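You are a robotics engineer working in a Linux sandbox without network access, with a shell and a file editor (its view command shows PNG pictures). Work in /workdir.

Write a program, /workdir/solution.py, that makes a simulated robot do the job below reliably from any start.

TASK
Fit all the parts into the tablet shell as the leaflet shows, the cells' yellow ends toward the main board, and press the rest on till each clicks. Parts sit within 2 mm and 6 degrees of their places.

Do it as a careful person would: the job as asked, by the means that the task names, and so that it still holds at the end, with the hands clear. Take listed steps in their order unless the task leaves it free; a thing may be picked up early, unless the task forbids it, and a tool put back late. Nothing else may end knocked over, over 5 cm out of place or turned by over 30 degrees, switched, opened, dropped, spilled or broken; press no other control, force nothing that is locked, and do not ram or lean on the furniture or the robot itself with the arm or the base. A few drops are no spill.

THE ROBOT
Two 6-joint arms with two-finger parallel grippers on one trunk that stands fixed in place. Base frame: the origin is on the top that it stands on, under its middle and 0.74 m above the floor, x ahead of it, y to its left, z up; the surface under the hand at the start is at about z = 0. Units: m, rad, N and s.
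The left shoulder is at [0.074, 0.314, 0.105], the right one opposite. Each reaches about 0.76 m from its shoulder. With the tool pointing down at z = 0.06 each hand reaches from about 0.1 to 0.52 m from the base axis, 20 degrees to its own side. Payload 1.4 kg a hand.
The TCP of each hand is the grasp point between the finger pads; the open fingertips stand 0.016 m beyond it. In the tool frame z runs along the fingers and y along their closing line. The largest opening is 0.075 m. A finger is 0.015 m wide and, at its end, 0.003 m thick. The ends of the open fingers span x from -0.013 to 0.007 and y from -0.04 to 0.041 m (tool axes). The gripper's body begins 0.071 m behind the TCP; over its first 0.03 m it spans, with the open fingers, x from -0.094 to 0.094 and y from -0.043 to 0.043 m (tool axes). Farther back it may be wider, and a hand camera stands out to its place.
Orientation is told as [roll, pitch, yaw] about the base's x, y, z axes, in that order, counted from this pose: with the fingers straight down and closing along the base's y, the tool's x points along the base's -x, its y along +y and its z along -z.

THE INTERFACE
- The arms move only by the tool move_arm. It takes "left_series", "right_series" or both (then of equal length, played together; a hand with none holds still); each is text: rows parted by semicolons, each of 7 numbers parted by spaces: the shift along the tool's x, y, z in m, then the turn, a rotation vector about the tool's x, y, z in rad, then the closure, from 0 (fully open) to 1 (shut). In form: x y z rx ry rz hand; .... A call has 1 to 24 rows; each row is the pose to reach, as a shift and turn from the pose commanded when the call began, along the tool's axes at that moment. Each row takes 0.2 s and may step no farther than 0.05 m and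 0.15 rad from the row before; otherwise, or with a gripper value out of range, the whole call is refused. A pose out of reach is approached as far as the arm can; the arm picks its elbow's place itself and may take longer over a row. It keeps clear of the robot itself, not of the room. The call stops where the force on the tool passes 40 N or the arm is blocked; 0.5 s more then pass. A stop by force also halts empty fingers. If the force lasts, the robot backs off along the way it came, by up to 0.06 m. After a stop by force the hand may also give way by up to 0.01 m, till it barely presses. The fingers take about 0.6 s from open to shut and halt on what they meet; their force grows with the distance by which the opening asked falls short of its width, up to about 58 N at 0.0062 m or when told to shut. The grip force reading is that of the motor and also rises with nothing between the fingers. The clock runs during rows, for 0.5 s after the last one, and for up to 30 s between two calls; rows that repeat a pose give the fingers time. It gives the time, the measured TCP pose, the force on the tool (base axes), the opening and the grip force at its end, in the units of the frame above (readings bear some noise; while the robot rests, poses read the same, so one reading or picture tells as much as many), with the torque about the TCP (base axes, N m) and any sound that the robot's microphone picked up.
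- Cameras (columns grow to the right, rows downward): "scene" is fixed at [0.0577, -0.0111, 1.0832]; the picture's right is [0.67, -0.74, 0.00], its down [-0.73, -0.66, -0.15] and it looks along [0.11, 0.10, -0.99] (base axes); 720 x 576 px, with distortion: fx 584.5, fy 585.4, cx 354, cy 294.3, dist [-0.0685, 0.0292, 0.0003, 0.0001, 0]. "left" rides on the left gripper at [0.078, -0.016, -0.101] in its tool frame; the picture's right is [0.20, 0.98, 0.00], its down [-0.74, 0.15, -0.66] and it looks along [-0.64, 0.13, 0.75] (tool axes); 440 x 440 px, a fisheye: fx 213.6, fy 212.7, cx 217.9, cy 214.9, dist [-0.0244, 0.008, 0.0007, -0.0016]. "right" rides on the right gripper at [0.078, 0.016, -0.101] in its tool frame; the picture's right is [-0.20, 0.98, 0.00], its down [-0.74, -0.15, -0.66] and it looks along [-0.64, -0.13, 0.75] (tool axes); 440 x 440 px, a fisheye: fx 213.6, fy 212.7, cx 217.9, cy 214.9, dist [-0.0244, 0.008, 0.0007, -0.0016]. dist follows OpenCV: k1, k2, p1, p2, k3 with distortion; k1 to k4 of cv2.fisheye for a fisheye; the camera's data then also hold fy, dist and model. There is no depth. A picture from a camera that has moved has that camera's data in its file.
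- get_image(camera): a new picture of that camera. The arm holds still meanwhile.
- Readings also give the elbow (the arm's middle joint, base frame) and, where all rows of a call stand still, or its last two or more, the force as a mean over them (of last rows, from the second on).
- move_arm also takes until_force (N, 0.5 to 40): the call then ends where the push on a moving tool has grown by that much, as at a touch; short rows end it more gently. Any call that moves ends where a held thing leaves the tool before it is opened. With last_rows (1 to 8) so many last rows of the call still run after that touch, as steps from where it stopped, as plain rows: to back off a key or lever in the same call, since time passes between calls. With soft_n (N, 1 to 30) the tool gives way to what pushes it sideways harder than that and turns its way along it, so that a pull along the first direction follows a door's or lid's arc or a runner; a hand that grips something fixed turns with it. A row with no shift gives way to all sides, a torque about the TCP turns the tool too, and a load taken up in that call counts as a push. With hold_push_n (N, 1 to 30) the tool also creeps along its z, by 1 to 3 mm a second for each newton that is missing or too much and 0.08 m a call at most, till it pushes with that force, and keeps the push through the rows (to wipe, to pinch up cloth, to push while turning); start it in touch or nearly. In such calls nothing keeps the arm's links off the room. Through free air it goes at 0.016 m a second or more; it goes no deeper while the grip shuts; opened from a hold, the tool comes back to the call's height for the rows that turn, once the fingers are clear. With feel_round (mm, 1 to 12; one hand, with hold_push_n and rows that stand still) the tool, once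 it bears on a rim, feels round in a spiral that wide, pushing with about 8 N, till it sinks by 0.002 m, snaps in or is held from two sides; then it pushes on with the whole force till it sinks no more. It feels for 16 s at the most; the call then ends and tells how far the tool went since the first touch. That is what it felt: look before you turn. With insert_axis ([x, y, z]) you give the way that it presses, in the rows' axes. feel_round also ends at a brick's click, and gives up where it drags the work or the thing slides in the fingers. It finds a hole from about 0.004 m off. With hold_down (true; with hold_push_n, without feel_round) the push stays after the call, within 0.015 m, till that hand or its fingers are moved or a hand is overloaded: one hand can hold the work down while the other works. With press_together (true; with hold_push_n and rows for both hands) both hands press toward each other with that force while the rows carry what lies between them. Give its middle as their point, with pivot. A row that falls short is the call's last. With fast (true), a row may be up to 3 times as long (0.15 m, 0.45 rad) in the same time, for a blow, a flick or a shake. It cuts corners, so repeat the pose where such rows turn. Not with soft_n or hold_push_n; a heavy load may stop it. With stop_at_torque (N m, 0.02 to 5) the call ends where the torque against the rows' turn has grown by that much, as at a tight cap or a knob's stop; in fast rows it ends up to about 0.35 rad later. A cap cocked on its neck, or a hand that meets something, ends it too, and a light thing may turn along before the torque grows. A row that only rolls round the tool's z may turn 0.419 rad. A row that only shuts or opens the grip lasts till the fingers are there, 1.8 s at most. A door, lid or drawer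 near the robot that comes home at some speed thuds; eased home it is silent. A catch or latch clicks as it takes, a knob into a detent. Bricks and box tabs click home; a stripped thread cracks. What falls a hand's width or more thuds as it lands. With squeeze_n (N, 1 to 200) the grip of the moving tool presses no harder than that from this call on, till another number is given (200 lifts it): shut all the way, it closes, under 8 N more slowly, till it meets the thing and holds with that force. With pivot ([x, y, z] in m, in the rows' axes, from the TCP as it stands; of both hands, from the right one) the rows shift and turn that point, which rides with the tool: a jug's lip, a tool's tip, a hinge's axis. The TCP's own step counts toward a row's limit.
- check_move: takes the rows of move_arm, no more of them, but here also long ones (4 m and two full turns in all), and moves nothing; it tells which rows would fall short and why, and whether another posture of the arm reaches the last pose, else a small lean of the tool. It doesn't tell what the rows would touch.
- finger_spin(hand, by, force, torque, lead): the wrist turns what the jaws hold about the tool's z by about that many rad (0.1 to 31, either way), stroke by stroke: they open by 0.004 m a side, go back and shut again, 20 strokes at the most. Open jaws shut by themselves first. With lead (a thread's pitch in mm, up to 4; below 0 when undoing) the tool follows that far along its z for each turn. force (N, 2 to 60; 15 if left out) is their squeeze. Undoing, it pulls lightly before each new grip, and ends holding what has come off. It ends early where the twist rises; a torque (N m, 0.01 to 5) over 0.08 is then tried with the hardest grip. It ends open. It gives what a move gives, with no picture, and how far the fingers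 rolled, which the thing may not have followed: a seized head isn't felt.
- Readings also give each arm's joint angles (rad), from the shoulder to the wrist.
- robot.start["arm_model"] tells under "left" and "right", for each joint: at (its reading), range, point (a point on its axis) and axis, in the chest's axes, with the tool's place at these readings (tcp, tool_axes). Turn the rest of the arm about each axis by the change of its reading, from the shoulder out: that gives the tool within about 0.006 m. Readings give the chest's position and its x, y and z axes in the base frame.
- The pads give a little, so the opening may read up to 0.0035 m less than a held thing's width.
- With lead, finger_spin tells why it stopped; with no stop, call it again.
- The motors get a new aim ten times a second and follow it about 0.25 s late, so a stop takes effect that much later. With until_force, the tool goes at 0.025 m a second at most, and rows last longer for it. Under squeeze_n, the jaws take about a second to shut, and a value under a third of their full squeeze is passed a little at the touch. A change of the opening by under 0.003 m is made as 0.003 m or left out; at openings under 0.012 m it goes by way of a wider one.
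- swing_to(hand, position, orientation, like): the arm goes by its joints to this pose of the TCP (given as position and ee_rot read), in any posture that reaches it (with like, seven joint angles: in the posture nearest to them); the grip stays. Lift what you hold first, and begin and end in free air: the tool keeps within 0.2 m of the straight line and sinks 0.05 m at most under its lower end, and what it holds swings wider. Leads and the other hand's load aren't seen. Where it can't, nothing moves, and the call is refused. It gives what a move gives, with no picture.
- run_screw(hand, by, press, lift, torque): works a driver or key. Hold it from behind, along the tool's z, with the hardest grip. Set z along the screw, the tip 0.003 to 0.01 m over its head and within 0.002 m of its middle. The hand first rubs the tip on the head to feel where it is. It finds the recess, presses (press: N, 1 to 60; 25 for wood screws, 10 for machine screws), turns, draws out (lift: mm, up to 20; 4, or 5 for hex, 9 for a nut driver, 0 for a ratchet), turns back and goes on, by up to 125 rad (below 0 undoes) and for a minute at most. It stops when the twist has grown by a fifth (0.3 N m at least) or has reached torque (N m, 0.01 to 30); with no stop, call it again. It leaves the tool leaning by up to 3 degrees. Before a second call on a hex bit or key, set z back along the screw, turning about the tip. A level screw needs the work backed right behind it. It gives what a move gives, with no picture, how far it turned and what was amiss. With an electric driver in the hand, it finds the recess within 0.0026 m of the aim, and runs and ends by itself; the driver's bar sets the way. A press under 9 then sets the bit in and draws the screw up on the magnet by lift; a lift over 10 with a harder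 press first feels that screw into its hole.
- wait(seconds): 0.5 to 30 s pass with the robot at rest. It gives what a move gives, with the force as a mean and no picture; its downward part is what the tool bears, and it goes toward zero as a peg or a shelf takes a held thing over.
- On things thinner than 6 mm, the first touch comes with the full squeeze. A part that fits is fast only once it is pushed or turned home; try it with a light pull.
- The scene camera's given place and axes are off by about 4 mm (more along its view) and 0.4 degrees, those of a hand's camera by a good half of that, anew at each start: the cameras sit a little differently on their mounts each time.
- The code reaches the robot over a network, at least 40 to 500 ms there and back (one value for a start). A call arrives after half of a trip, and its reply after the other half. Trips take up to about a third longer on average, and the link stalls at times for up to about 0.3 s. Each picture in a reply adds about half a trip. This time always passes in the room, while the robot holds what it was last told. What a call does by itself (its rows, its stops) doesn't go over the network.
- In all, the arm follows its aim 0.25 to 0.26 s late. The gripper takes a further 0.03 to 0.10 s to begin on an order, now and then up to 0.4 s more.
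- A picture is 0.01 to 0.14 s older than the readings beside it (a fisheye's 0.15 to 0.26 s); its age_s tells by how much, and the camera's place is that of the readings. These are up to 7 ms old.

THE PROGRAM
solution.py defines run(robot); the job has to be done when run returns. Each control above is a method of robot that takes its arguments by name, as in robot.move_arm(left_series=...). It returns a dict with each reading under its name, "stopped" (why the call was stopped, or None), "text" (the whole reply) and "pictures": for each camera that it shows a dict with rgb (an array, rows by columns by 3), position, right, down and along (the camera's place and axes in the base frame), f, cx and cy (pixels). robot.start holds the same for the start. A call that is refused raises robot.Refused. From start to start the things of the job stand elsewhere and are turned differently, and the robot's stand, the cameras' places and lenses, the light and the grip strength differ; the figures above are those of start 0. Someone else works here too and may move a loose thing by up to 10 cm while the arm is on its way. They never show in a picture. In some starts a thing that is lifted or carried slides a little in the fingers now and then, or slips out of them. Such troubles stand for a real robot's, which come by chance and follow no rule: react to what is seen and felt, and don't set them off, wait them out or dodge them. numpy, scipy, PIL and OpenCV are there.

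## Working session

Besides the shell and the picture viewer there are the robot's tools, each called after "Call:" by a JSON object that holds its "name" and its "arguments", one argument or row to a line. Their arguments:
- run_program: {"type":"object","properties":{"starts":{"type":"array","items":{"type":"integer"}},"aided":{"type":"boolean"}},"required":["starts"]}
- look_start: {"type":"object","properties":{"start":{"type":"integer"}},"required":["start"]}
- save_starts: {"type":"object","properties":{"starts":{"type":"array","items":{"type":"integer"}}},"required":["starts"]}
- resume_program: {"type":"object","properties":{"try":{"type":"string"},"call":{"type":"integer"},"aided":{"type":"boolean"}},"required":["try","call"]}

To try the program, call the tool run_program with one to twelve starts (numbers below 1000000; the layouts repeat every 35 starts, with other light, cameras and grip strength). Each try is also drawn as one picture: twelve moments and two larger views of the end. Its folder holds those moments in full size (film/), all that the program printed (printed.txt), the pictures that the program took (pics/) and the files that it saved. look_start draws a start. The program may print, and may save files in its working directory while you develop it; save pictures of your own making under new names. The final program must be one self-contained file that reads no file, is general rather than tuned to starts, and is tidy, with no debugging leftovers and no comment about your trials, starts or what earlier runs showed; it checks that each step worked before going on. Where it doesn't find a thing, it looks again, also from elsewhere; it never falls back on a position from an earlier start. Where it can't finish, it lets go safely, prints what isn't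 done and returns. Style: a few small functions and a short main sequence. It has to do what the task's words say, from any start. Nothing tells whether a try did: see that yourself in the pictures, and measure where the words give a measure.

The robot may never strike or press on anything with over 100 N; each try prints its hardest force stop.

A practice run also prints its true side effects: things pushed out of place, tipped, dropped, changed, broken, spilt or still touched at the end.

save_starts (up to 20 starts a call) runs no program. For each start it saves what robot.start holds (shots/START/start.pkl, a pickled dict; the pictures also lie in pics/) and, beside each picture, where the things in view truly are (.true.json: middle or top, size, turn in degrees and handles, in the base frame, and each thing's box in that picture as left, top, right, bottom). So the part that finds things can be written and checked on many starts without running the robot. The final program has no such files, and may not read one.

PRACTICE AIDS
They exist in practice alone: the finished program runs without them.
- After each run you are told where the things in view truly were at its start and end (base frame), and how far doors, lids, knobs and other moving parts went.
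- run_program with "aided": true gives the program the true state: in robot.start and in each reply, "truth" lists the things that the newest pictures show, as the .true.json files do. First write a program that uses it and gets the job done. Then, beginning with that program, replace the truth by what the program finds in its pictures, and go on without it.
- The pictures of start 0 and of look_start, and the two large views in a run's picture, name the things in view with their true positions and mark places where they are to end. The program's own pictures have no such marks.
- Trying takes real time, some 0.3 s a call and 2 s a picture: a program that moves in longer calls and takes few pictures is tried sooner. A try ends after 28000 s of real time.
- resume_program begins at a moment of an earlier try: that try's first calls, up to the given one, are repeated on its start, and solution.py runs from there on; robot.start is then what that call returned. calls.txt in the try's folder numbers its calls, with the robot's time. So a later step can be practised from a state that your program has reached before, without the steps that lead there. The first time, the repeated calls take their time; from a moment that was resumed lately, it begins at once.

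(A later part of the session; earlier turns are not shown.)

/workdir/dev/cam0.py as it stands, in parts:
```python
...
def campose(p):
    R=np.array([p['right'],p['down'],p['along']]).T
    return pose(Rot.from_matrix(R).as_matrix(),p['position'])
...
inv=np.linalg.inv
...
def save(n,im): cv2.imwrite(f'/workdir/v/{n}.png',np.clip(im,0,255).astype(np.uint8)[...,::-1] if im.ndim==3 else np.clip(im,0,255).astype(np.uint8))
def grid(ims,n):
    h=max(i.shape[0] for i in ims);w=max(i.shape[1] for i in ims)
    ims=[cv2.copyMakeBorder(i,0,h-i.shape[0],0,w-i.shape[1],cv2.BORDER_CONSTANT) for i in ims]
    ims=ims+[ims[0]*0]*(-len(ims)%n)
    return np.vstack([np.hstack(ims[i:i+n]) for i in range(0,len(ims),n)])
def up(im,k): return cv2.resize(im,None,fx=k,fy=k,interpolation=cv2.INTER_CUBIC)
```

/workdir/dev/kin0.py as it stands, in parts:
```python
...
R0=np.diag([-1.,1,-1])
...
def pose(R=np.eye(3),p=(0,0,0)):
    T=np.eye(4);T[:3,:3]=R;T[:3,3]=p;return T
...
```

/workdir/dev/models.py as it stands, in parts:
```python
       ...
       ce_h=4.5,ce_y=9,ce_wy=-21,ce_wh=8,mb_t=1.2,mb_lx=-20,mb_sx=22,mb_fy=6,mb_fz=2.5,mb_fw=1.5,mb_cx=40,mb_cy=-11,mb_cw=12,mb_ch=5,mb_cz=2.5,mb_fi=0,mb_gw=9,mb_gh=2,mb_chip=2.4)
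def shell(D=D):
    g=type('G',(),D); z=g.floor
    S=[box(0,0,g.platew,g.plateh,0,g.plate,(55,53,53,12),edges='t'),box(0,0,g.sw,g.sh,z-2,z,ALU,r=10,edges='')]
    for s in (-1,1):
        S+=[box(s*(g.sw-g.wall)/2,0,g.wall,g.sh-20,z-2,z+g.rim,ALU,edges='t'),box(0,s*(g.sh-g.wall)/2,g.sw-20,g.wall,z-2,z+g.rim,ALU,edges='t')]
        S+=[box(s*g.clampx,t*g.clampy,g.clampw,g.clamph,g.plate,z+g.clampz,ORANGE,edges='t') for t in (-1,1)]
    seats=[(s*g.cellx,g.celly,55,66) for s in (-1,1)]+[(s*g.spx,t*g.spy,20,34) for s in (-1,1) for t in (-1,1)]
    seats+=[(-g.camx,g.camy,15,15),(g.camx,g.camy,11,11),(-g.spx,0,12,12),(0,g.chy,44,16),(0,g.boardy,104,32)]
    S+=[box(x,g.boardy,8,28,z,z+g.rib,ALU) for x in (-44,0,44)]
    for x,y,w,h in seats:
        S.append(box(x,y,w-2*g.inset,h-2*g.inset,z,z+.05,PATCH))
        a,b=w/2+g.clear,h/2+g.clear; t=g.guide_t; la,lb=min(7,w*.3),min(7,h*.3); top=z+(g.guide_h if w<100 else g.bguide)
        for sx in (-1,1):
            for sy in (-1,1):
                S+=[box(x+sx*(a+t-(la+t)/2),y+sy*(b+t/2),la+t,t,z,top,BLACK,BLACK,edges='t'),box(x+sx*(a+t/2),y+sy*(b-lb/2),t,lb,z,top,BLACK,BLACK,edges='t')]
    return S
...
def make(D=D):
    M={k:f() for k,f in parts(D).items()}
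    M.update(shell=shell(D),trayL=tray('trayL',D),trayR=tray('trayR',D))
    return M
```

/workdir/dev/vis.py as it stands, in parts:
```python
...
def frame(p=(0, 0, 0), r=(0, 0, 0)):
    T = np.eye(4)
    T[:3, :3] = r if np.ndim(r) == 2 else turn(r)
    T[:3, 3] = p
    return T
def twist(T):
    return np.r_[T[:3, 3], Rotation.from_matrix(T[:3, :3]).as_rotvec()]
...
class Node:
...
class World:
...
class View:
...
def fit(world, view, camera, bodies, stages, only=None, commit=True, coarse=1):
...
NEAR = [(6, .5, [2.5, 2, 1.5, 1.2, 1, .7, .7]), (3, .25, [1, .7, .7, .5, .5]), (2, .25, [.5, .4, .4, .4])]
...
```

```bash
cd /workdir/dev; python3 - <<'E'
import re
s=open('models.py').read()
s=s.replace("def shell(D=D):","""D.update(floor=18,rim=3.6,clear=.35,wall=2.5,rib=1.3,bguide=3.1,plate=10,platew=275,plateh=139,th=236,th2=236,tz=5,lcy=75,lsy=-15,lky=-85,rbx=-22,rby=93,rhx=-25,rhy=37,rcy=-13,rcx=5,rchx=-47.5,rchy=-81,rsx=18,rlx=65.5,rly=54,
 sp_h=6,sp_mw=14.4,sp_mh=20.5,lc_h=5,lc_H=6.5,lc_d=11.2,sc_h=4.5,sc_H=6,sc_d=8,mo_h=4.2,rb_p=8,rb_f=1.,rb_f0=.5,ch_t=1.5,ch_bz=3.5,ch_uw=9,ch_uh=7,ch_uy=-5,ce_wy=-20.5,ce_wh=8.4,mb_t=1.5,mb_lx=-24,mb_fw=1.9,mb_cy=-11.5,mb_cz=3)
def shell(D=D):""")
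open('models.py','w').write(s)
E
cat > t5.py <<'E'
import time,pickle,sys
from cam0 import save,grid,campose,up
from calib import *
from kin0 import R0
st,log=pickle.load(open('../runs/006_start1/log.pkl','rb'))
M=make(); prevs=pickle.load(open('allcams.pkl','rb'))
E=inv(campose(pickle.load(open('../runs/005_start1/log.pkl','rb'))[1][16]['pictures']['left']))@prevs[16][0]
TC=frame([.0788,-.0158,-.1006],Rotation.from_matrix(np.array([[.2032,-.7389,-.6425],[.9791,.1527,.1341],[-.001,-.6563,.7545]])).as_matrix())
ref=None;c=np.zeros(3)
for i,r in enumerate(log[1:60]):
    p=r['pictures']['left']; v=View(p); w=World()
    cam=Node(w,'cam',None,campose(p)@E,[.002]*3+[.01]*3)
    sh=Node(w,'shell',None,frame([.311,-.0085,0],[0,0,-np.pi/2]),[0]*6,M['shell'])
    m=fit(w,v,cam,[sh],NEAR,commit=False,coarse=1)
    E=inv(campose(p))@cam.pose()
    T=cam.pose()@inv(TC); Tr=campose(p)@inv(TC)
    if ref is None: ref=(T,Tr)
    if r['tag'][0]=='step': c+=r['tag'][1]
    a,b=twist(inv(ref[0])@T)*1e3,twist(inv(ref[1])@Tr)*1e3
    l=r['last']
    print(str(r['tag'][0])[:32].ljust(8),(c*1e3).round(1),'read',b.round(1),'true',a[:3].round(2),a[3:].round(0),(m['good']>.3).mean().round(2),l['left_contact_force'])
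E
python3 t5.py | sed 's/  */ /g'; python3 - <<'E'
import pickle,sys
sys.path.insert(0,'/workdir/dev')
from cam0 import *
st,log=pickle.load(open('/workdir/runs/006_start1/log.pkl','rb'))
print([(i,r['tag']) for i,r in enumerate(log) if i>58])
P=[list(r['pictures'].values())[0]['rgb'] for r in log]
g=lambda im:255*(im/255.)**.6
save('a',grid([up(g(P[i])[140:330,60:380],2.6) for i in (59,61,63,66)],2))
E
```

```text
s [0. 0. 0.] read [-0. 0. 0. -0. 0. 0.] true [-0. 0. 0.] [ 0. -0. 0.] 0.94 [-0.5, 1.1, 0.2]
step [0.7 0. 0. ] read [ 0. -0.2 -0. 0. -0. -0.6] true [-0.03 -0.02 0.03] [ 0. -0. -1.] 0.95 [-0.2, 0.7, 0.0]
step [1.4 0. 0. ] read [ 0.1 -0.4 -0.1 0.3 -0.2 -1.3] true [-0.04 -0.04 0.06] [-0. -0. -2.] 0.95 [-0.4, 0.7, 0.2]
step [2.1 0. 0. ] read [ 0.1 -0.4 -0.1 0.1 -0.1 -1.2] true [-0.02 -0.01 0.09] [-0. -0. -2.] 0.93 [-0.3, 0.1, 0.2]
step [2.8 0. 0. ] read [ 0.9 -0. 0.7 -1.6 2.2 -1.2] true [0.72 0.53 0.87] [-3. 3. -2.] 0.95 [0.8, -0.1, 0.4]
step [3.5 0. 0. ] read [ 2.5 0.6 1.7 -4.6 6.4 -2. ] true [1.84 1.18 1.99] [-6. 7. -4.] 0.94 [0.7, -1.0, 0.8]
step [4.2 0. 0. ] read [ 2.6 0.6 1.7 -4.8 6.5 -2.1] true [1.88 1.21 2.03] [-6. 7. -4.] 0.95 [1.1, -1.4, 0.3]
step [3.5 0. 0. ] read [ 2.7 0.7 1.8 -4.9 6.6 -2.1] true [1.9 1.24 2.06] [-6. 7. -4.] 0.94 [1.5, -0.6, 1.3]
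step [2.8 0. 0. ] read [ 2.8 0.7 1.9 -5.4 7.1 -2.4] true [1.9 1.22 2.08] [-6. 7. -4.] 0.94 [0.3, 0.6, 0.7]
step [2.1 0. 0. ] read [ 2.5 1.1 1.9 -5.6 7.3 -3.2] true [1.88 1.22 2.07] [-6. 7. -4.] 0.94 [-0.5, 1.1, 0.0]
step [1.4 0. 0. ] read [ 2.1 1.3 1.9 -5.6 7. -4.4] true [1.85 1.23 2.06] [-6. 7. -4.] 0.94 [-0.6, -0.1, -0.4]
step [0.7 0. 0. ] read [ 2. 1.3 1.9 -5.6 6.9 -4.5] true [1.79 1.22 2.04] [-6. 7. -5.] 0.94 [-1.1, 0.7, 0.0]
step [-0. 0. 0.] read [ 0.9 0.8 1. -3.6 4.1 -4.8] true [0.74 0.61 1.02] [-4. 4. -5.] 0.95 [-2.1, 1.1, -0.9]
step [-0.7 0. 0. ] read [ 0.3 1. 0.8 -3.1 3.4 -6.2] true [0.17 0.79 0.86] [-3. 3. -6.] 0.94 [-0.6, -0.1, -0.6]
step [-1.4 0. 0. ] read [-0.6 1.2 0.5 -2.2 2.4 -7.7] true [-0.6 0.84 0.43] [-2. 2. -8.] 0.94 [-0.4, 1.9, -1.5]
step [-1.4 0.7 0. ] read [-0.7 1.2 0.4 -2.1 2.2 -7.8] true [-0.66 0.85 0.42] [-2. 2. -8.] 0.95 [-1.5, 1.2, -0.3]
step [-1.4 1.4 0. ] read [-1.7 2. 0.2 -1.9 1.8 -9.6] true [-1.32 1.66 0.38] [ -2. 2. -10.] 0.96 [-0.4, 1.1, -1.5]
step [-1.4 2.1 0. ] read [-1.6 2. 0.2 -2.2 2.1 -9.7] true [-1.38 1.68 0.36] [ -3. 2. -10.] 0.94 [-1.0, 0.2, -0.1]
step [-1.4 2.8 0. ] read [ -2.1 2.5 0.3 -2.3 1.9 -10.4] true [-1.78 2.18 0.43] [ -3. 2. -11.] 0.94 [-0.1, -0.9, 0.5]
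step [-1.4 3.5 0. ] read [ -2.5 2.9 0.7 -2.3 1.6 -10.5] true [-2.2 2.74 0.53] [ -3. 3. -11.] 0.95 [0.0, 0.0, 0.1]
step [-1.4 4.2 0. ] read [ -2. 3.6 1. -4.3 3.7 -10.7] true [-1.58 3.46 1.32] [ -5. 6. -11.] 0.95 [-0.1, -0.4, 1.1]
step [-1.4 3.5 0. ] read [ -1.8 3.5 1.1 -4.7 4.2 -10.4] true [-1.59 3.49 1.36] [ -5. 6. -11.] 0.94 [-0.4, -0.5, -0.3]
step [-1.4 2.8 0. ] read [ -1.6 3.4 1.2 -4.8 4.4 -10. ] true [-1.61 3.5 1.37] [ -5. 6. -11.] 0.95 [0.2, 1.2, -1.1]
step [-1.4 2.1 0. ] read [-1.7 3.2 1. -4.2 3.7 -9.9] true [-1.66 3.48 1.36] [ -5. 6. -11.] 0.94 [-1.9, 0.8, -0.8]
step [-1.4 1.4 0. ] read [-1.2 2.8 1.2 -4.6 4.3 -8.3] true [-1.81 3.35 1.22] [ -5. 5. -11.] 0.94 [-1.4, 0.9, -0.4]
step [-1.4 0.7 0. ] read [-1.2 2.7 1.2 -4.5 4.2 -8.3] true [-1.87 3.32 1.2 ] [ -5. 5. -11.] 0.95 [-0.2, 1.0, 0.4]
step [-1.4 -0. 0. ] read [-2.1 1.5 0.7 -3.2 2.2 -7.4] true [-2.93 2.53 0.84] [ -3. 3. -11.] 0.94 [-0.1, 0.6, -0.6]
step [-1.4 -0.7 0. ] read [-2.1 1.5 0.7 -3.1 2.2 -7.4] true [-2.95 2.49 0.83] [ -3. 3. -11.] 0.95 [-0.8, 1.5, 0.2]
step [-1.4 -1.4 0. ] read [-1.9 1.1 0.5 -3.1 2.4 -6.5] true [-3.03 2.43 0.59] [ -3. 3. -11.] 0.94 [-2.5, 2.0, -0.8]
step [-1.4 -1.4 0.7] read [-2.1 0.9 0.8 -2.9 2.1 -6.5] true [-3.06 2.36 0.76] [ -3. 4. -11.] 0.94 [-1.0, 0.9, -0.4]
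step [-1.4 -1.4 1.4] read [-2.3 1.3 1.8 -4. 3.6 -6.7] true [-3.01 2.27 1.43] [ -5. 5. -11.] 0.95 [-0.4, 1.8, 0.1]
step [-1.4 -1.4 2.1] read [-2.3 1.2 1.8 -4. 3.5 -6.7] true [-3.04 2.23 1.42] [ -5. 5. -11.] 0.94 [-1.4, 0.4, -0.3]
step [-1.4 -1.4 2.8] read [-2.3 0.9 1.8 -3.4 2.9 -6.3] true [-3.08 2.15 1.45] [ -5. 5. -11.] 0.94 [-0.5, 0.5, 0.8]
step [-1.4 -1.4 3.5] read [-2.3 0.9 1.8 -3.5 3. -6.3] true [-3.07 2.14 1.48] [ -5. 5. -11.] 0.95 [-0.2, 0.2, 0.6]
step [-1.4 -1.4 4.2] read [-2.7 0.5 1.8 -1.7 0.9 -6.9] true [-3.59 1.7 1.77] [ -3. 3. -11.] 0.95 [0.5, 1.1, 0.5]
step [-1.4 -1.4 3.5] read [-2.7 0.5 1.9 -1.8 1. -6.9] true [-3.54 1.68 1.82] [ -3. 3. -11.] 0.95 [0.2, 0.5, 0.5]
step [-1.4 -1.4 2.8] read [-2.6 0.5 1.9 -2.1 1.4 -6.8] true [-3.52 1.66 1.85] [ -3. 3. -11.] 0.95 [0.0, 0.6, -0.5]
step [-1.4 -1.4 2.1] read [-2.5 0.5 1.8 -2.5 1.8 -6.7] true [-3.55 1.65 1.87] [ -3. 3. -11.] 0.95 [-0.6, 0.2, 0.1]
step [-1.4 -1.4 1.4] read [-2.3 0.8 1.7 -3.4 2.9 -6.5] true [-3.31 1.79 1.81] [ -4. 3. -11.] 0.94 [-0.2, 1.3, -0.5]
step [-1.4 -1.4 0.7] read [-2.3 0.7 1.7 -3.4 2.9 -6.5] true [-3.35 1.75 1.8 ] [ -4. 3. -11.] 0.95 [-0.7, 1.5, -1.0]
step [-1.4 -1.4 -0. ] read [-1.7 0.9 1.5 -5.2 4.6 -6.7] true [-2.94 2.06 1.66] [ -5. 5. -11.] 0.95 [-0.7, 0.9, -0.5]
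step [-1.4 -1.4 -0.7] read [-1.7 0.9 1.5 -5.1 4.5 -6.7] true [-2.97 2.02 1.62] [ -5. 5. -11.] 0.95 [-1.9, 1.9, -0.9]
step [-1.4 -1.4 -1.4] read [-1.9 0.7 0.3 -4.8 4.5 -5.9] true [-3.11 2.04 0.43] [ -5. 5. -11.] 0.94 [-1.1, 1.6, -0.3]
wait [-1.4 -1.4 -1.4] read [-1.9 0.5 0.3 -4.6 4.2 -5.9] true [-3.15 1.94 0.35] [ -5. 5. -10.] 0.94 [-1.8, 1.1, -0.3]
wait [-1.4 -1.4 -1.4] read [-1.9 0.5 0.2 -4.4 4. -5.9] true [-3.19 1.85 0.3 ] [ -5. 4. -10.] 0.95 [-1.6, 0.8, 0.1]
wait [-1.4 -1.4 -1.4] read [-2. 0.4 0.2 -4.3 3.8 -5.9] true [-3.23 1.78 0.26] [ -5. 4. -10.] 0.94 [-0.9, 1.0, 0.0]
('back', [0.01, 0, 0]) [-1.4 -1.4 -1.4] read [-0.4 -0.9 -1.7 -1.6 1.1 -6.9] true [-0.07 -0.99 -1.7 ] [-2. 1. -7.] 0.95 [-1.4, 1.6, -0.7]
('back', [-0.01, 0, 0]) [-1.4 -1.4 -1.4] read [ -1.8 1.1 5.9 -18.3 19.8 -6.9] true [-3.48 2.42 6.29] [-19. 23. -12.] 0.95 [2.0, -1.5, 0.8]
('back', [0, 0.01, 0]) [-1.4 -1.4 -1.4] read [-2.1 1.7 -0.7 -4.9 3.8 -8.7] true [-3.26 3.31 -0.62] [ -5. 5. -14.] 0.95 [-1.2, 1.8, 0.0]
('back', [0, -0.01, 0]) [-1.4 -1.4 -1.4] read [ -0.2 -1.2 4.5 -14.9 16.3 -6.6] true [-0.27 -1.65 4.56] [-16. 17. -6.] 0.93 [1.1, -1.6, 0.9]
('back', [0, 0, 0.01]) [-1.4 -1.4 -1.4] read [ 0.9 0.6 7.8 -18.4 20.4 -7.6] true [ 0.21 -0.36 8.13] [-19. 20. -8.] 0.94 [0.4, -0.3, -0.8]
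('back', [0, 0, -0.01]) [-1.4 -1.4 -1.4] read [ -1. -1. 4.3 -11.7 12.4 -7.6] true [-1.39 -1.15 4.27] [-13. 14. -8.] 0.94 [2.2, -1.3, 1.1]
('back', [0, 0, -0.02]) [-1.4 -1.4 -1.4] read [-2. -1.4 0.8 -8.4 8.7 -8.4] true [-1.96 -1.08 0.51] [-10. 10. -9.] 0.96 [0.3, -0.1, 0.7]
('back', [0, 0, -0.02]) [-1.4 -1.4 -1.4] read [ -1.5 -0.2 1.4 -10.9 11.2 -7.8] true [-2.11 -0.66 0.34] [-10. 10. -8.] 0.95 [0.3, -1.4, 1.0]
('dither', [0.01, 0, 0]) [-1.4 -1.4 -1.4] read [-1. -0.7 -0.2 -5. 4.8 -7.1] true [-0.94 -0.78 -0.16] [-6. 5. -8.] 0.95 [-1.3, 0.3, -0.9]
('dither', [-0.01, 0, 0]) [-1.4 -1.4 -1.4] read [ -1.9 0.8 3.4 -12.3 12.7 -6.5] true [-3.21 2.29 3.67] [-13. 15. -11.] 0.95 [0.7, -0.2, 0.2]
('dither', [0, 0.01, 0]) [-1.4 -1.4 -1.4] read [-2.9 1.5 -0.2 -4.7 3.9 -7.2] true [-4.02 2.97 -0.31] [ -5. 5. -12.] 0.95 [-1.4, 0.7, -0.6]
('dither', [0, -0.01, 0]) [-1.4 -1.4 -1.4] read [ -0.5 -0.4 3. -11.9 12.4 -7.6] true [-0.77 -0.59 3.07] [-13. 14. -8.] 0.94 [0.0, 0.8, -0.6]
grip [-1.4 -1.4 -1.4] read [ -0.8 -0.5 3. -11.3 11.4 -7.9] true [-0.88 -0.6 3.05] [-13. 14. -8.] 0.93 [1.3, 0.3, -0.2]
[(59, ('grip', [0, 0, 0])), (60, ('grip', [0, 0, 0])), (61, ('grip', [0, 0, 0])), (62, ('grip', [0, 0, 0])), (63, ('grip', [0, 0, 0])), (64, ('grip', [0, 0, 0])), (65, 'shell'), (66, 'fing'), (67, ('grip', [0, 0, 0])), (68, 'fing')]
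```

View /workdir/v/a.png

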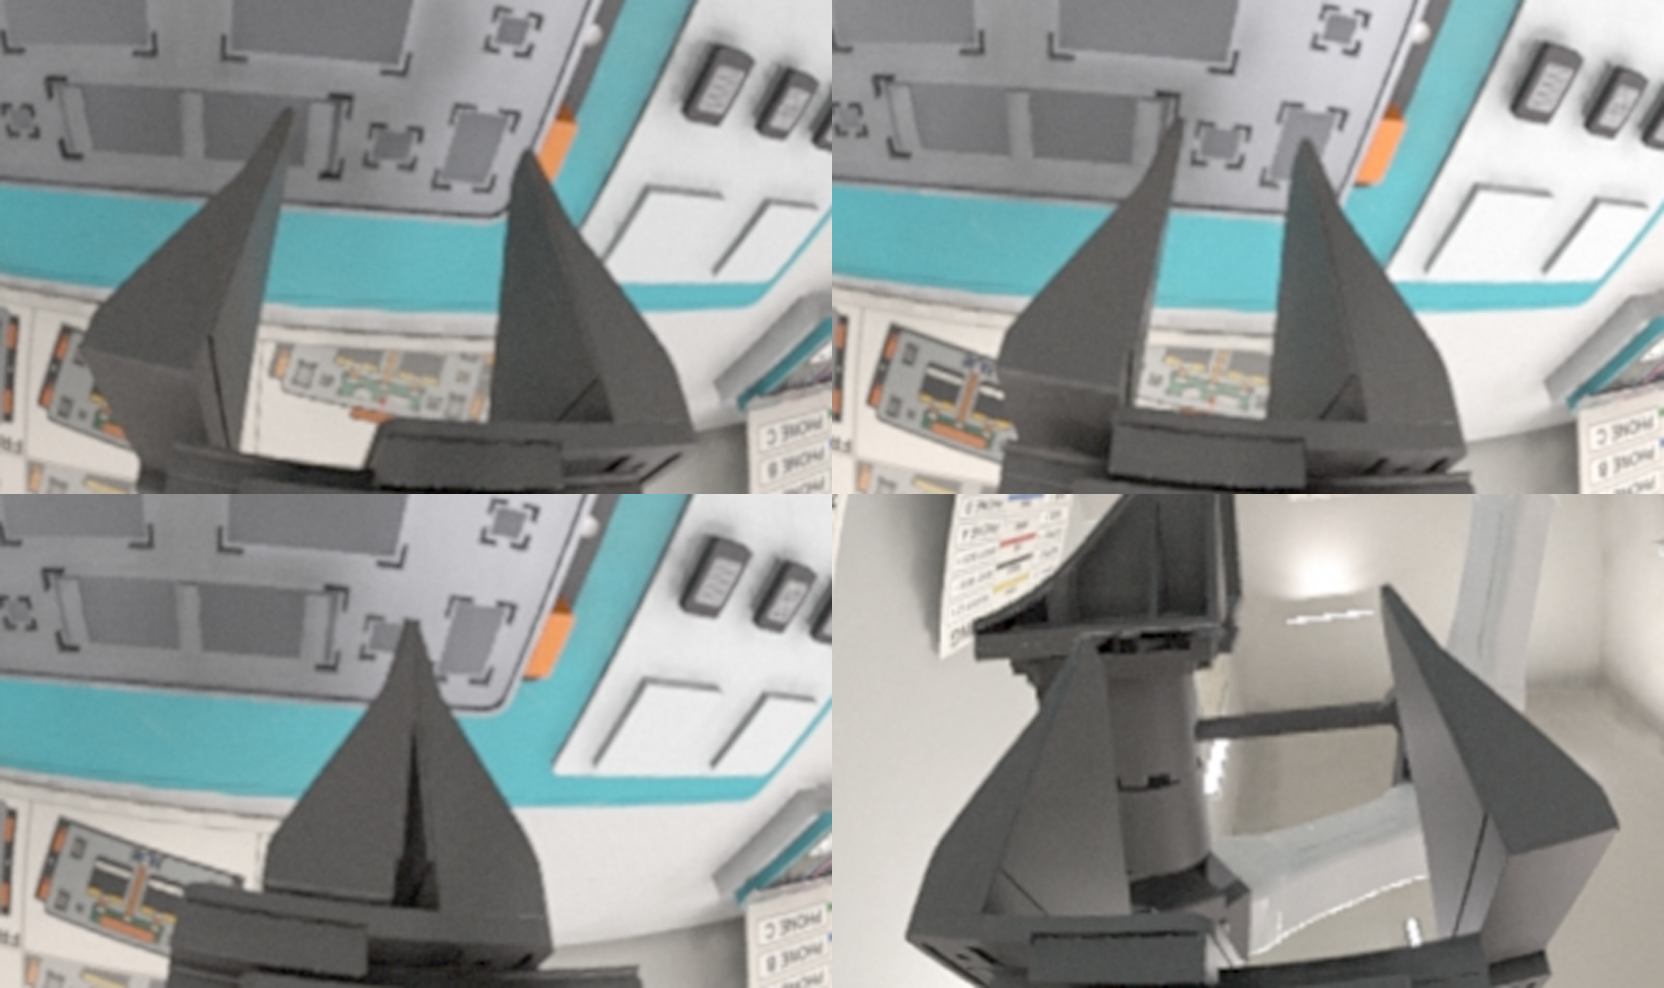

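```bash
cd /workdir; ls; ls dev runs; wc -l dev/*.py solution.py
```

```text
dev
pics
runs
shots
solution.py
start0
tab.py
v
dev:
D.pkl
allcams.pkl
calib.py
cam0.py
kin0.py
models.py
shellcams.pkl
t1.py
t2.py
t3.py
t4.py
t5.py
vis.py

runs:
002_start1
004_start1
005_start1
006_start1
   52 dev/calib.py
   32 dev/cam0.py
   42 dev/kin0.py
   58 dev/models.py
   19 dev/t1.py
   23 dev/t2.py
   33 dev/t3.py
   20 dev/t4.py
   21 dev/t5.py
  300 dev/vis.py
   37 solution.py
  637 total
```

```bash
cd /workdir; cat dev/vis.py
```

```text
import numpy as np, cv2
from numpy.linalg import inv, norm
from scipy.spatial.transform import Rotation
MM = 1e-3

def turn(v):
    return cv2.Rodrigues(np.asarray(v, float))[0]
def frame(p=(0, 0, 0), r=(0, 0, 0)):
    T = np.eye(4)
    T[:3, :3] = r if np.ndim(r) == 2 else turn(r)
    T[:3, 3] = p
    return T
def twist(T):
    return np.r_[T[:3, 3], Rotation.from_matrix(T[:3, :3]).as_rotvec()]
def apply(T, X):
    return np.asarray(X) @ T[:3, :3].T + T[:3, 3]
def unit(v):
    return v / (norm(v, axis=-1, keepdims=True) + 1e-12)
def adjoint(T):
    R, A = T[:3, :3], np.zeros((6, 6))
    A[:3, :3] = A[3:, 3:] = R
    A[:3, 3:] = np.cross(T[:3, 3], R.T).T
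    return A

YCC = np.array([[1/3, 1/3, 1/3], [.5, -.5, 0], [.25, .25, -.5]])

class Solid:
    """Convex solid between two rings of corners (mm). paint: (r,g,b,spread)"""
    def __init__(s, low, high, top, side=None, edges='tbv'):
        low, high = np.array(low) * MM, np.array(high) * MM
        s.corners = np.r_[low, high]
        nl, nh = np.roll(low, -1, 0), np.roll(high, -1, 0)
        n = np.r_[[[0, 0, 1], [0, 0, -1]], unit(np.cross(nl - low, high - low))]
        s.normals = n
        s.offsets = (n @ s.corners.T).max(1)
        side = side or tuple(.6 * np.array(top[:3])) + (top[3] * .7 + 12,)
        paint = np.array([top] + [side] * (len(n) - 1), float)
        s.paint = np.c_[paint[:, :3] @ YCC.T, paint[:, 3]]
        s.face = np.arange(len(n)) if len(low) <= 4 else np.minimum(np.arange(len(n)), 2)
        e = {'t': np.stack([high, nh], 1), 'b': np.stack([low, nl], 1), 'v': np.stack([low, high], 1)}
        s.edges = np.concatenate([e[k] for k in edges] + [np.zeros((0, 2, 3))])

def outline(w, h, r=0):
    if not r:
        return np.array([[1, 1], [-1, 1], [-1, -1], [1, -1]]) * (w / 2, h / 2)
    a = (np.arange(16) + .5) * np.pi / 8
    c = np.c_[np.cos(a), np.sin(a)]
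    return np.sign(c) * (w / 2 - r, h / 2 - r) + c * r * 1.013
def box(x, y, w, h, z0, z1, top, side=None, r=0, edges=None):
    o = outline(w, h, r) + (x, y)
    if edges is None:
        edges = 'tb' if z1 - z0 > 2.5 else 't'
    return Solid(np.c_[o, [z0] * len(o)], np.c_[o, [z1] * len(o)], top, side, edges)

class Node:
    def __init__(s, world, name, parent, base, spread, solids=()):
        s.name, s.parent, s.base, s.fix = name, parent, base, np.eye(4)
        s.solids = list(solids)
        s.at = world.grow(s, spread)
    def pose(s):
        return (s.parent.pose() if s.parent else np.eye(4)) @ s.base @ s.fix
    def chain(s):
        return (s.parent.chain() if s.parent else []) + [s]

class World:
    def __init__(s):
        s.nodes, s.P = [], np.zeros((0, 0))
    def grow(s, node, spread):
        n = len(s.P)
        s.nodes.append(node)
        s.P = np.pad(s.P, (0, 6))
        s.P[n:, n:] = np.diag(np.square(spread))
        return slice(n, n + 6)
    def relative(s, node, ref):
        """Jacobian of node's pose (own axes) relative to ref by the state."""
        A, back = np.zeros((6, len(s.P))), inv(node.pose())
        for sign, chain in ((1, node.chain()), (-1, ref.chain() if ref else [])):
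            for n in chain:
                A[:, n.at] += sign * adjoint(back @ n.pose())
        return A
    def shift(s, dx):
        for n in s.nodes:
            d = dx[n.at]
            if d.any():
                n.fix = n.fix @ frame(d[:3], d[3:])

class View:
    def __init__(s, pic):
        s.pic, s.f = pic, pic['f']
        s.ycc = pic['rgb'].astype(np.float32) @ YCC.T.astype(np.float32)
        s.gain, s.blur = np.ones(3), 0.9
        h, w = s.ycc.shape[:2]
        s.free = np.zeros((h, w), np.uint8)
        s.free[2:-2, 2:-2] = 1
        if pic['model'] == 'fisheye':
            v, u = np.mgrid[:h, :w]
            s.free[(np.hypot(u - pic['cx'], v - pic['cy']) > 219) | ((v > 296) & (abs(u - 218) < 135))] = 0
        soft = cv2.GaussianBlur(s.ycc, (0, 0), .7) * np.float32([1, 1.5, 1.5])
        gx, gy = cv2.Sobel(soft, -1, 1, 0) / 8, cv2.Sobel(soft, -1, 0, 1) / 8
        s.lines = np.dstack([(gx * gx - gy * gy).sum(2), 2 * (gx * gy).sum(2)]) * (s.free / ((gx * gx + gy * gy).sum(2) + 25))[..., None]
    def project(s, X):
        p, (x, y, z) = s.pic, np.moveaxis(X, -1, 0)
        d = p['dist']
        if p['model'] == 'fisheye':
            r = np.hypot(x, y) + 1e-12
            t = np.minimum(np.arctan2(r, z), 1.7); q = t * t
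            k = t * (1 + q * (d[0] + q * (d[1] + q * (d[2] + q * d[3])))) / r
            u, v = x * k, y * k
        else:
            z = np.maximum(z, 1e-3); x, y = x / z, y / z
            q = np.minimum(x * x + y * y, 1.2)
            k = 1 + q * (d[0] + q * (d[1] + q * d[4]))
            u = x * k + 2 * d[2] * x * y + d[3] * (q + 2 * x * x)
            v = y * k + 2 * d[3] * x * y + d[2] * (q + 2 * y * y)
        return np.stack([p['f'] * u + p['cx'], p['fy'] * v + p['cy']], -1).astype(np.float32)
    def sample(s, img, X, how=cv2.INTER_LINEAR):
        return cv2.remap(img, s.project(X), None, how)

ANY = (120, 0, 0, 70)

def cast(rays, placed, slack):
    """rays [N,M,3]; placed: (body index, camera-from-body, solid). Returns face id, paint, depth, body of face."""
    mid = unit(rays[:, rays.shape[1] // 2])
    depth, label = np.full(rays.shape[:2], np.inf, np.float32), np.zeros(rays.shape[:2], int)
    paints, owner, index, count = [np.array([ANY], float)], [-1], [-1], 1
    rays = rays.astype(np.float32)
    for k, (b, T, s) in enumerate(placed):
        n = s.normals @ T[:3, :3].T
        d = (s.offsets + n @ T[:3, 3]).astype(np.float32)
        c = unit(apply(T, s.corners)); axis = unit(c.sum(0))
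        near = np.flatnonzero(mid @ axis > np.cos(min(3, np.arccos(min(1, (c @ axis).min())) + slack)))
        front = d < 0
        if len(near) and front.any():
            along = np.tensordot(n.astype(np.float32), rays[near], (1, 2))
            enter = d[front, None, None] / np.minimum(along[front], -1e-9)
            leave = (d[~front, None, None] / np.maximum(along[~front], 1e-9)).min(0)
            t = enter.max(0)
            i, j = np.nonzero((t < leave) & (t < depth[near]))
            depth[near[i], j] = t[i, j]
            label[near[i], j] = count + s.face[front][enter[:, i, j].argmax(0)]
        paints.append(s.paint); owner += [b] * len(s.paint); index += [k] * len(s.paint); count += len(s.paint)
    return label, np.concatenate(paints), depth, np.array(owner), np.array(index)

HALF, FINE = 4, 1 / 3
TAPS = np.arange(-HALF, HALF + 1.)
SPOTS = (np.arange(-19, 19) + .5) * FINE

def edge_points(view, bodies, poses, only):
    """Points on the model's visible edges: camera coordinates, edge direction and body index."""
    px = 1 / view.f
    placed = [(b, T, s) for b, (body, T) in enumerate(zip(bodies, poses)) for s in body.solids]
    rows = [(k, apply(T, s.edges)) for k, (b, T, s) in enumerate(placed) if only is None or bodies[b] in only]
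    E = np.concatenate([e for _, e in rows]); k = np.concatenate([[k] * len(e) for k, e in rows]).astype(int)
    span = norm(unit(E[:, 0]) - unit(E[:, 1]), axis=1) / px
    count = np.where(span < 1.5, 0, np.maximum(1, np.round(span / 5))).astype(int)
    i = np.repeat(np.arange(len(E)), count)
    u = (np.arange(len(i)) - np.repeat(np.cumsum(count) - count, count) + .5) / count[i]
    t = E[i, 1] - E[i, 0]
    X, k = E[i, 0] + t * u[:, None], k[i]
    n = unit(np.cross(X, t))
    across = lambda o: unit(X)[:, None] + n[:, None] * np.array([-o, o])[:, None] * px
    if len(X):
        ok = view.sample(view.free, across(HALF), cv2.INTER_NEAREST).all(1)
        X, n, k = X[ok], n[ok], k[ok]
    if len(X):
        label, paint, depth, owner, index = cast(across(.1), placed, 2 * px)
        ok = (label[:, 0] != label[:, 1]) & ((index[label] == k[:, None]) & (abs(depth - norm(X, axis=1)[:, None]) < 2 * MM)).any(1)
        X, n, k = X[ok], n[ok], k[ok]
    return X, n, np.array([p[0] for p in placed])[k], placed

def profiles(view, X, n, body, placed, reach, step):
    """Likelihood of each edge point lying at each offset across its edge."""
    px, d = 1 / view.f, unit(X)
    label, paint, depth, owner, index = cast(d[:, None] + n[:, None] * SPOTS[:, None] * px, placed, 8 * px)
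    G = np.exp(-.5 * ((TAPS[:, None] - SPOTS) / view.blur) ** 2); G = (G / G.sum(1, keepdims=True)).astype(np.float32)
    colour = paint[label].astype(np.float32)
    mean = G @ colour[..., :3]
    same = (label[:, :, None] == label[:, None, :]) * colour[:, :, 3:] ** 2
    K = G @ same @ G.T
    cut = label[:, 1:] != label[:, :-1]
    front = np.where(depth[:, 1:] < depth[:, :-1], owner[label[:, 1:]], owner[label[:, :-1]])
    jump = abs(np.diff(colour[..., 0], axis=1)) + colour[:, 1:, 3] + colour[:, :-1, 3]
    loose = (cut * jump * np.where(front != body[:, None], 2., 0.1)) ** 2
    H = (G[:, 1:] + G[:, :-1]) / 2
    K = K + (H * loose[:, None]) @ H.T
    level = mean[..., 0].mean(1)[:, None, None]
    smooth = np.exp(-.5 * ((TAPS[:, None] - TAPS) / 4) ** 2)
    Ky = K + .04 * mean[..., :1] * mean[:, None, :, 0] + (.1 * level) ** 2 * smooth + NOISE ** 2 * np.eye(len(TAPS))
    Kc = .1 * K + .05 * mean[..., 1:] @ mean[..., 1:].transpose(0, 2, 1) + 9 * smooth + NOISE ** 2 * np.eye(len(TAPS))
    grid = np.arange(-reach - HALF, reach + HALF + 1e-6, step)
    rays, t = d[:, None] + n[:, None] * grid[:, None] * px, np.cross(d, n)[:, None] * px
    seen = sum(view.sample(view.ycc, rays + t * o, cv2.INTER_CUBIC) for o in (-.8, .8)) / 2
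    shifts = np.arange(-reach, reach + 1e-6, step)
    seen = seen[:, np.arange(len(shifts))[:, None] + np.round((TAPS + HALF) / step).astype(int)]
    r = seen - mean[:, None]
    Wy, Wc = inv(Ky).astype(np.float32), inv(Kc).astype(np.float32)
    cost = sum(((r[..., c] @ W) * r[..., c]).sum(-1) for c, W in enumerate((Wy, Wc, Wc)))
    like = -SHARP * np.log(cost + 12)
    return shifts, np.exp(like - like.max(1, keepdims=True)), cost
NOISE, SHARP = 2.5, 6

def pull(shifts, like, s0, sigma):
    """gradient and information of the smoothed robust log-likelihood of each point at offset s0"""
    e = (shifts - s0[:, None]) / sigma
    p = like * np.exp(-.5 * e * e)
    total = p.sum(1) + 1e-9
    inlier = total / (total + .2 * sigma / (shifts[1] - shifts[0]) * like.mean(1))
    mu = (p * e).sum(1) / total
    sharp = np.clip(1 - (p * e * e).sum(1) / total + mu * mu, .1, 1)
    return inlier * mu / sigma, inlier * sharp / sigma ** 2

def linearise(world, view, camera, bodies, only):
    back = inv(camera.pose())
    poses = [back @ b.pose() for b in bodies]
    X, n, body, placed = edge_points(view, bodies, poses, only)
    if not len(X): return None
    used, which = np.unique(body, return_inverse=True)
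    A = np.concatenate([adjoint(poses[b]) @ world.relative(bodies[b], camera) for b in used])
    def rows(n):
        J = np.zeros((len(X), len(used), 6))
        J[np.arange(len(X)), which] = np.c_[n, np.cross(X, n)] * view.f / norm(X, axis=1)[:, None]
        return J.reshape(len(X), -1)
    return X, n, body, placed, A, rows

def search(world, view, camera, bodies, only, x, rng, tries=1200):
    """Coarse alignment: sample poses from their uncertainty and keep those whose edges run along the picture's."""
    lin = linearise(world, view, camera, bodies, only)
    if lin is None: return x
    X, n, body, placed, A, rows = lin
    d = unit(X); t = np.cross(d, n)
    uv = view.project(d); dn, dt = view.project(d + n / view.f) - uv, view.project(d + t / view.f) - uv
    Jn, Jt = rows(n), rows(t)
    PA = world.P @ A.T
    val, vec = np.linalg.eigh(A @ PA); keep = val > 1e-10
    L = vec[:, keep] * np.sqrt(val[keep])
    flow = (dn[:, :, None] * (Jn @ L)[:, None] + dt[:, :, None] * (Jt @ L)[:, None]).reshape(2 * len(X), -1)
    z0 = (vec[:, keep].T @ A @ x) / np.sqrt(val[keep])
    angle = 2 * np.arctan2(dt[:, 1], dt[:, 0]); want = -np.c_[np.cos(angle), np.sin(angle)].astype(np.float32)
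    mean, cov = z0, np.eye(len(z0))
    for k in range(8):
        spread = np.sqrt(np.einsum('ij,jk,ik->', flow, cov, flow) / len(flow))
        if spread < 1: break
        z = rng.multivariate_normal(mean, cov, tries, method='eigh'); z[0] = mean
        at = ((z - z0) @ flow.T).reshape(tries, -1, 2).astype(np.float32) + uv
        field = cv2.GaussianBlur(view.lines, (0, 0), np.clip(spread / 4, 1, 5))
        score = np.einsum('hij,ij->h', cv2.remap(field, at, None, cv2.INTER_NEAREST), want) / len(X)
        best = z[np.argsort(-score)[:tries // 50]]
        mean, cov = best.mean(0), .15 * cov + 1.2 * np.atleast_2d(np.cov(best.T))
    new = PA @ (vec[:, keep] / np.sqrt(val[keep])) @ best[:5].mean(0) if k else x
    world.shift(new - x)
    return new

def fit(world, view, camera, bodies, stages, only=None, commit=True, coarse=1):
    x = np.zeros(len(world.P)); rng = np.random.default_rng(0)
    for _ in range(coarse):
        x = search(world, view, camera, bodies, only, x, rng)
    for reach, step, sigmas in stages:
        lin = linearise(world, view, camera, bodies, only)
        if lin is None: return None
        X, n, body, placed, A, rows = lin
        shifts, like, cost = profiles(view, X, n, body, placed, reach, step)
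        J = rows(n)
        PA = world.P @ A.T; S = A @ PA; y0 = A @ x
        s0 = np.zeros(len(J))
        for sg in sigmas:
            g, w = pull(shifts, like, s0, sg)
            Hm = TRUST * (J.T * w) @ J
            lam = np.linalg.solve(np.eye(len(S)) + Hm @ S, TRUST * J.T @ (g + w * s0) + Hm @ y0)
            s0 = J @ (S @ lam - y0)
        world.shift(PA @ lam - x); x = PA @ lam
    if commit:
        world.P -= PA @ np.linalg.solve(np.eye(len(S)) + Hm @ S, Hm @ PA.T)
        world.P = (world.P + world.P.T) / 2
    return dict(X=X, n=n, body=body, s0=s0, g=g, w=w, good=w * sg ** 2, cost=cost, like=like, shifts=shifts, J=J)
TRUST = .3
NEAR = [(6, .5, [2.5, 2, 1.5, 1.2, 1, .7, .7]), (3, .25, [1, .7, .7, .5, .5]), (2, .25, [.5, .4, .4, .4])]

def render(view, bodies, poses, k=2, roi=None):
    """dev: picture of the model"""
    p = view.pic; h, w = p['rgb'].shape[:2]
    u0, v0, u1, v1 = roi or (0, 0, w, h)
    v, u = np.mgrid[v0 * k:v1 * k, u0 * k:u1 * k]; u = ((u + .5) / k - .5 - p['cx']) / p['f']; v = ((v + .5) / k - .5 - p['cy']) / p['fy']
    rd = np.hypot(u, v) + 1e-9; t = rd.copy(); d = p['dist']
    for _ in range(6):
        q = t * t; t = rd / (1 + q * (d[0] + q * (d[1] + q * (d[2] + q * d[3])))) if p['model'] == 'fisheye' else rd / (1 + q * (d[0] + q * d[1]))
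    if p['model'] != 'fisheye': t = np.arctan(t)
    rays = np.stack([u / rd * np.sin(t), v / rd * np.sin(t), np.cos(t)], -1)
    placed = [(b, T, s) for b, (body, T) in enumerate(zip(bodies, poses)) for s in body.solids]
    label, paint, *_ = cast(rays.reshape(-1, 1, 3), placed, .01)
    return (paint[label[:, 0], :3] @ inv(YCC).T).reshape(*u.shape, 3)

def overlay(view, m, k=3, roi=None):
    im = cv2.resize(view.pic['rgb'], None, fx=k, fy=k, interpolation=cv2.INTER_CUBIC)
    if m is not None:
        uv = (view.project(unit(m['X']) + m['n'] * m['s0'][:, None] / view.f) + .5) * k - .5
        good = m['good']
        for (u, v), g in zip(uv, good):
            cv2.circle(im, (int(u * 16), int(v * 16)), 16, (0, 255, 0) if g > .3 else (255, 255, 0) if g > .095 else (255, 0, 0), -1, cv2.LINE_AA, 4)
    if roi: im = im[roi[1] * k:roi[3] * k, roi[0] * k:roi[2] * k]
    return im
```

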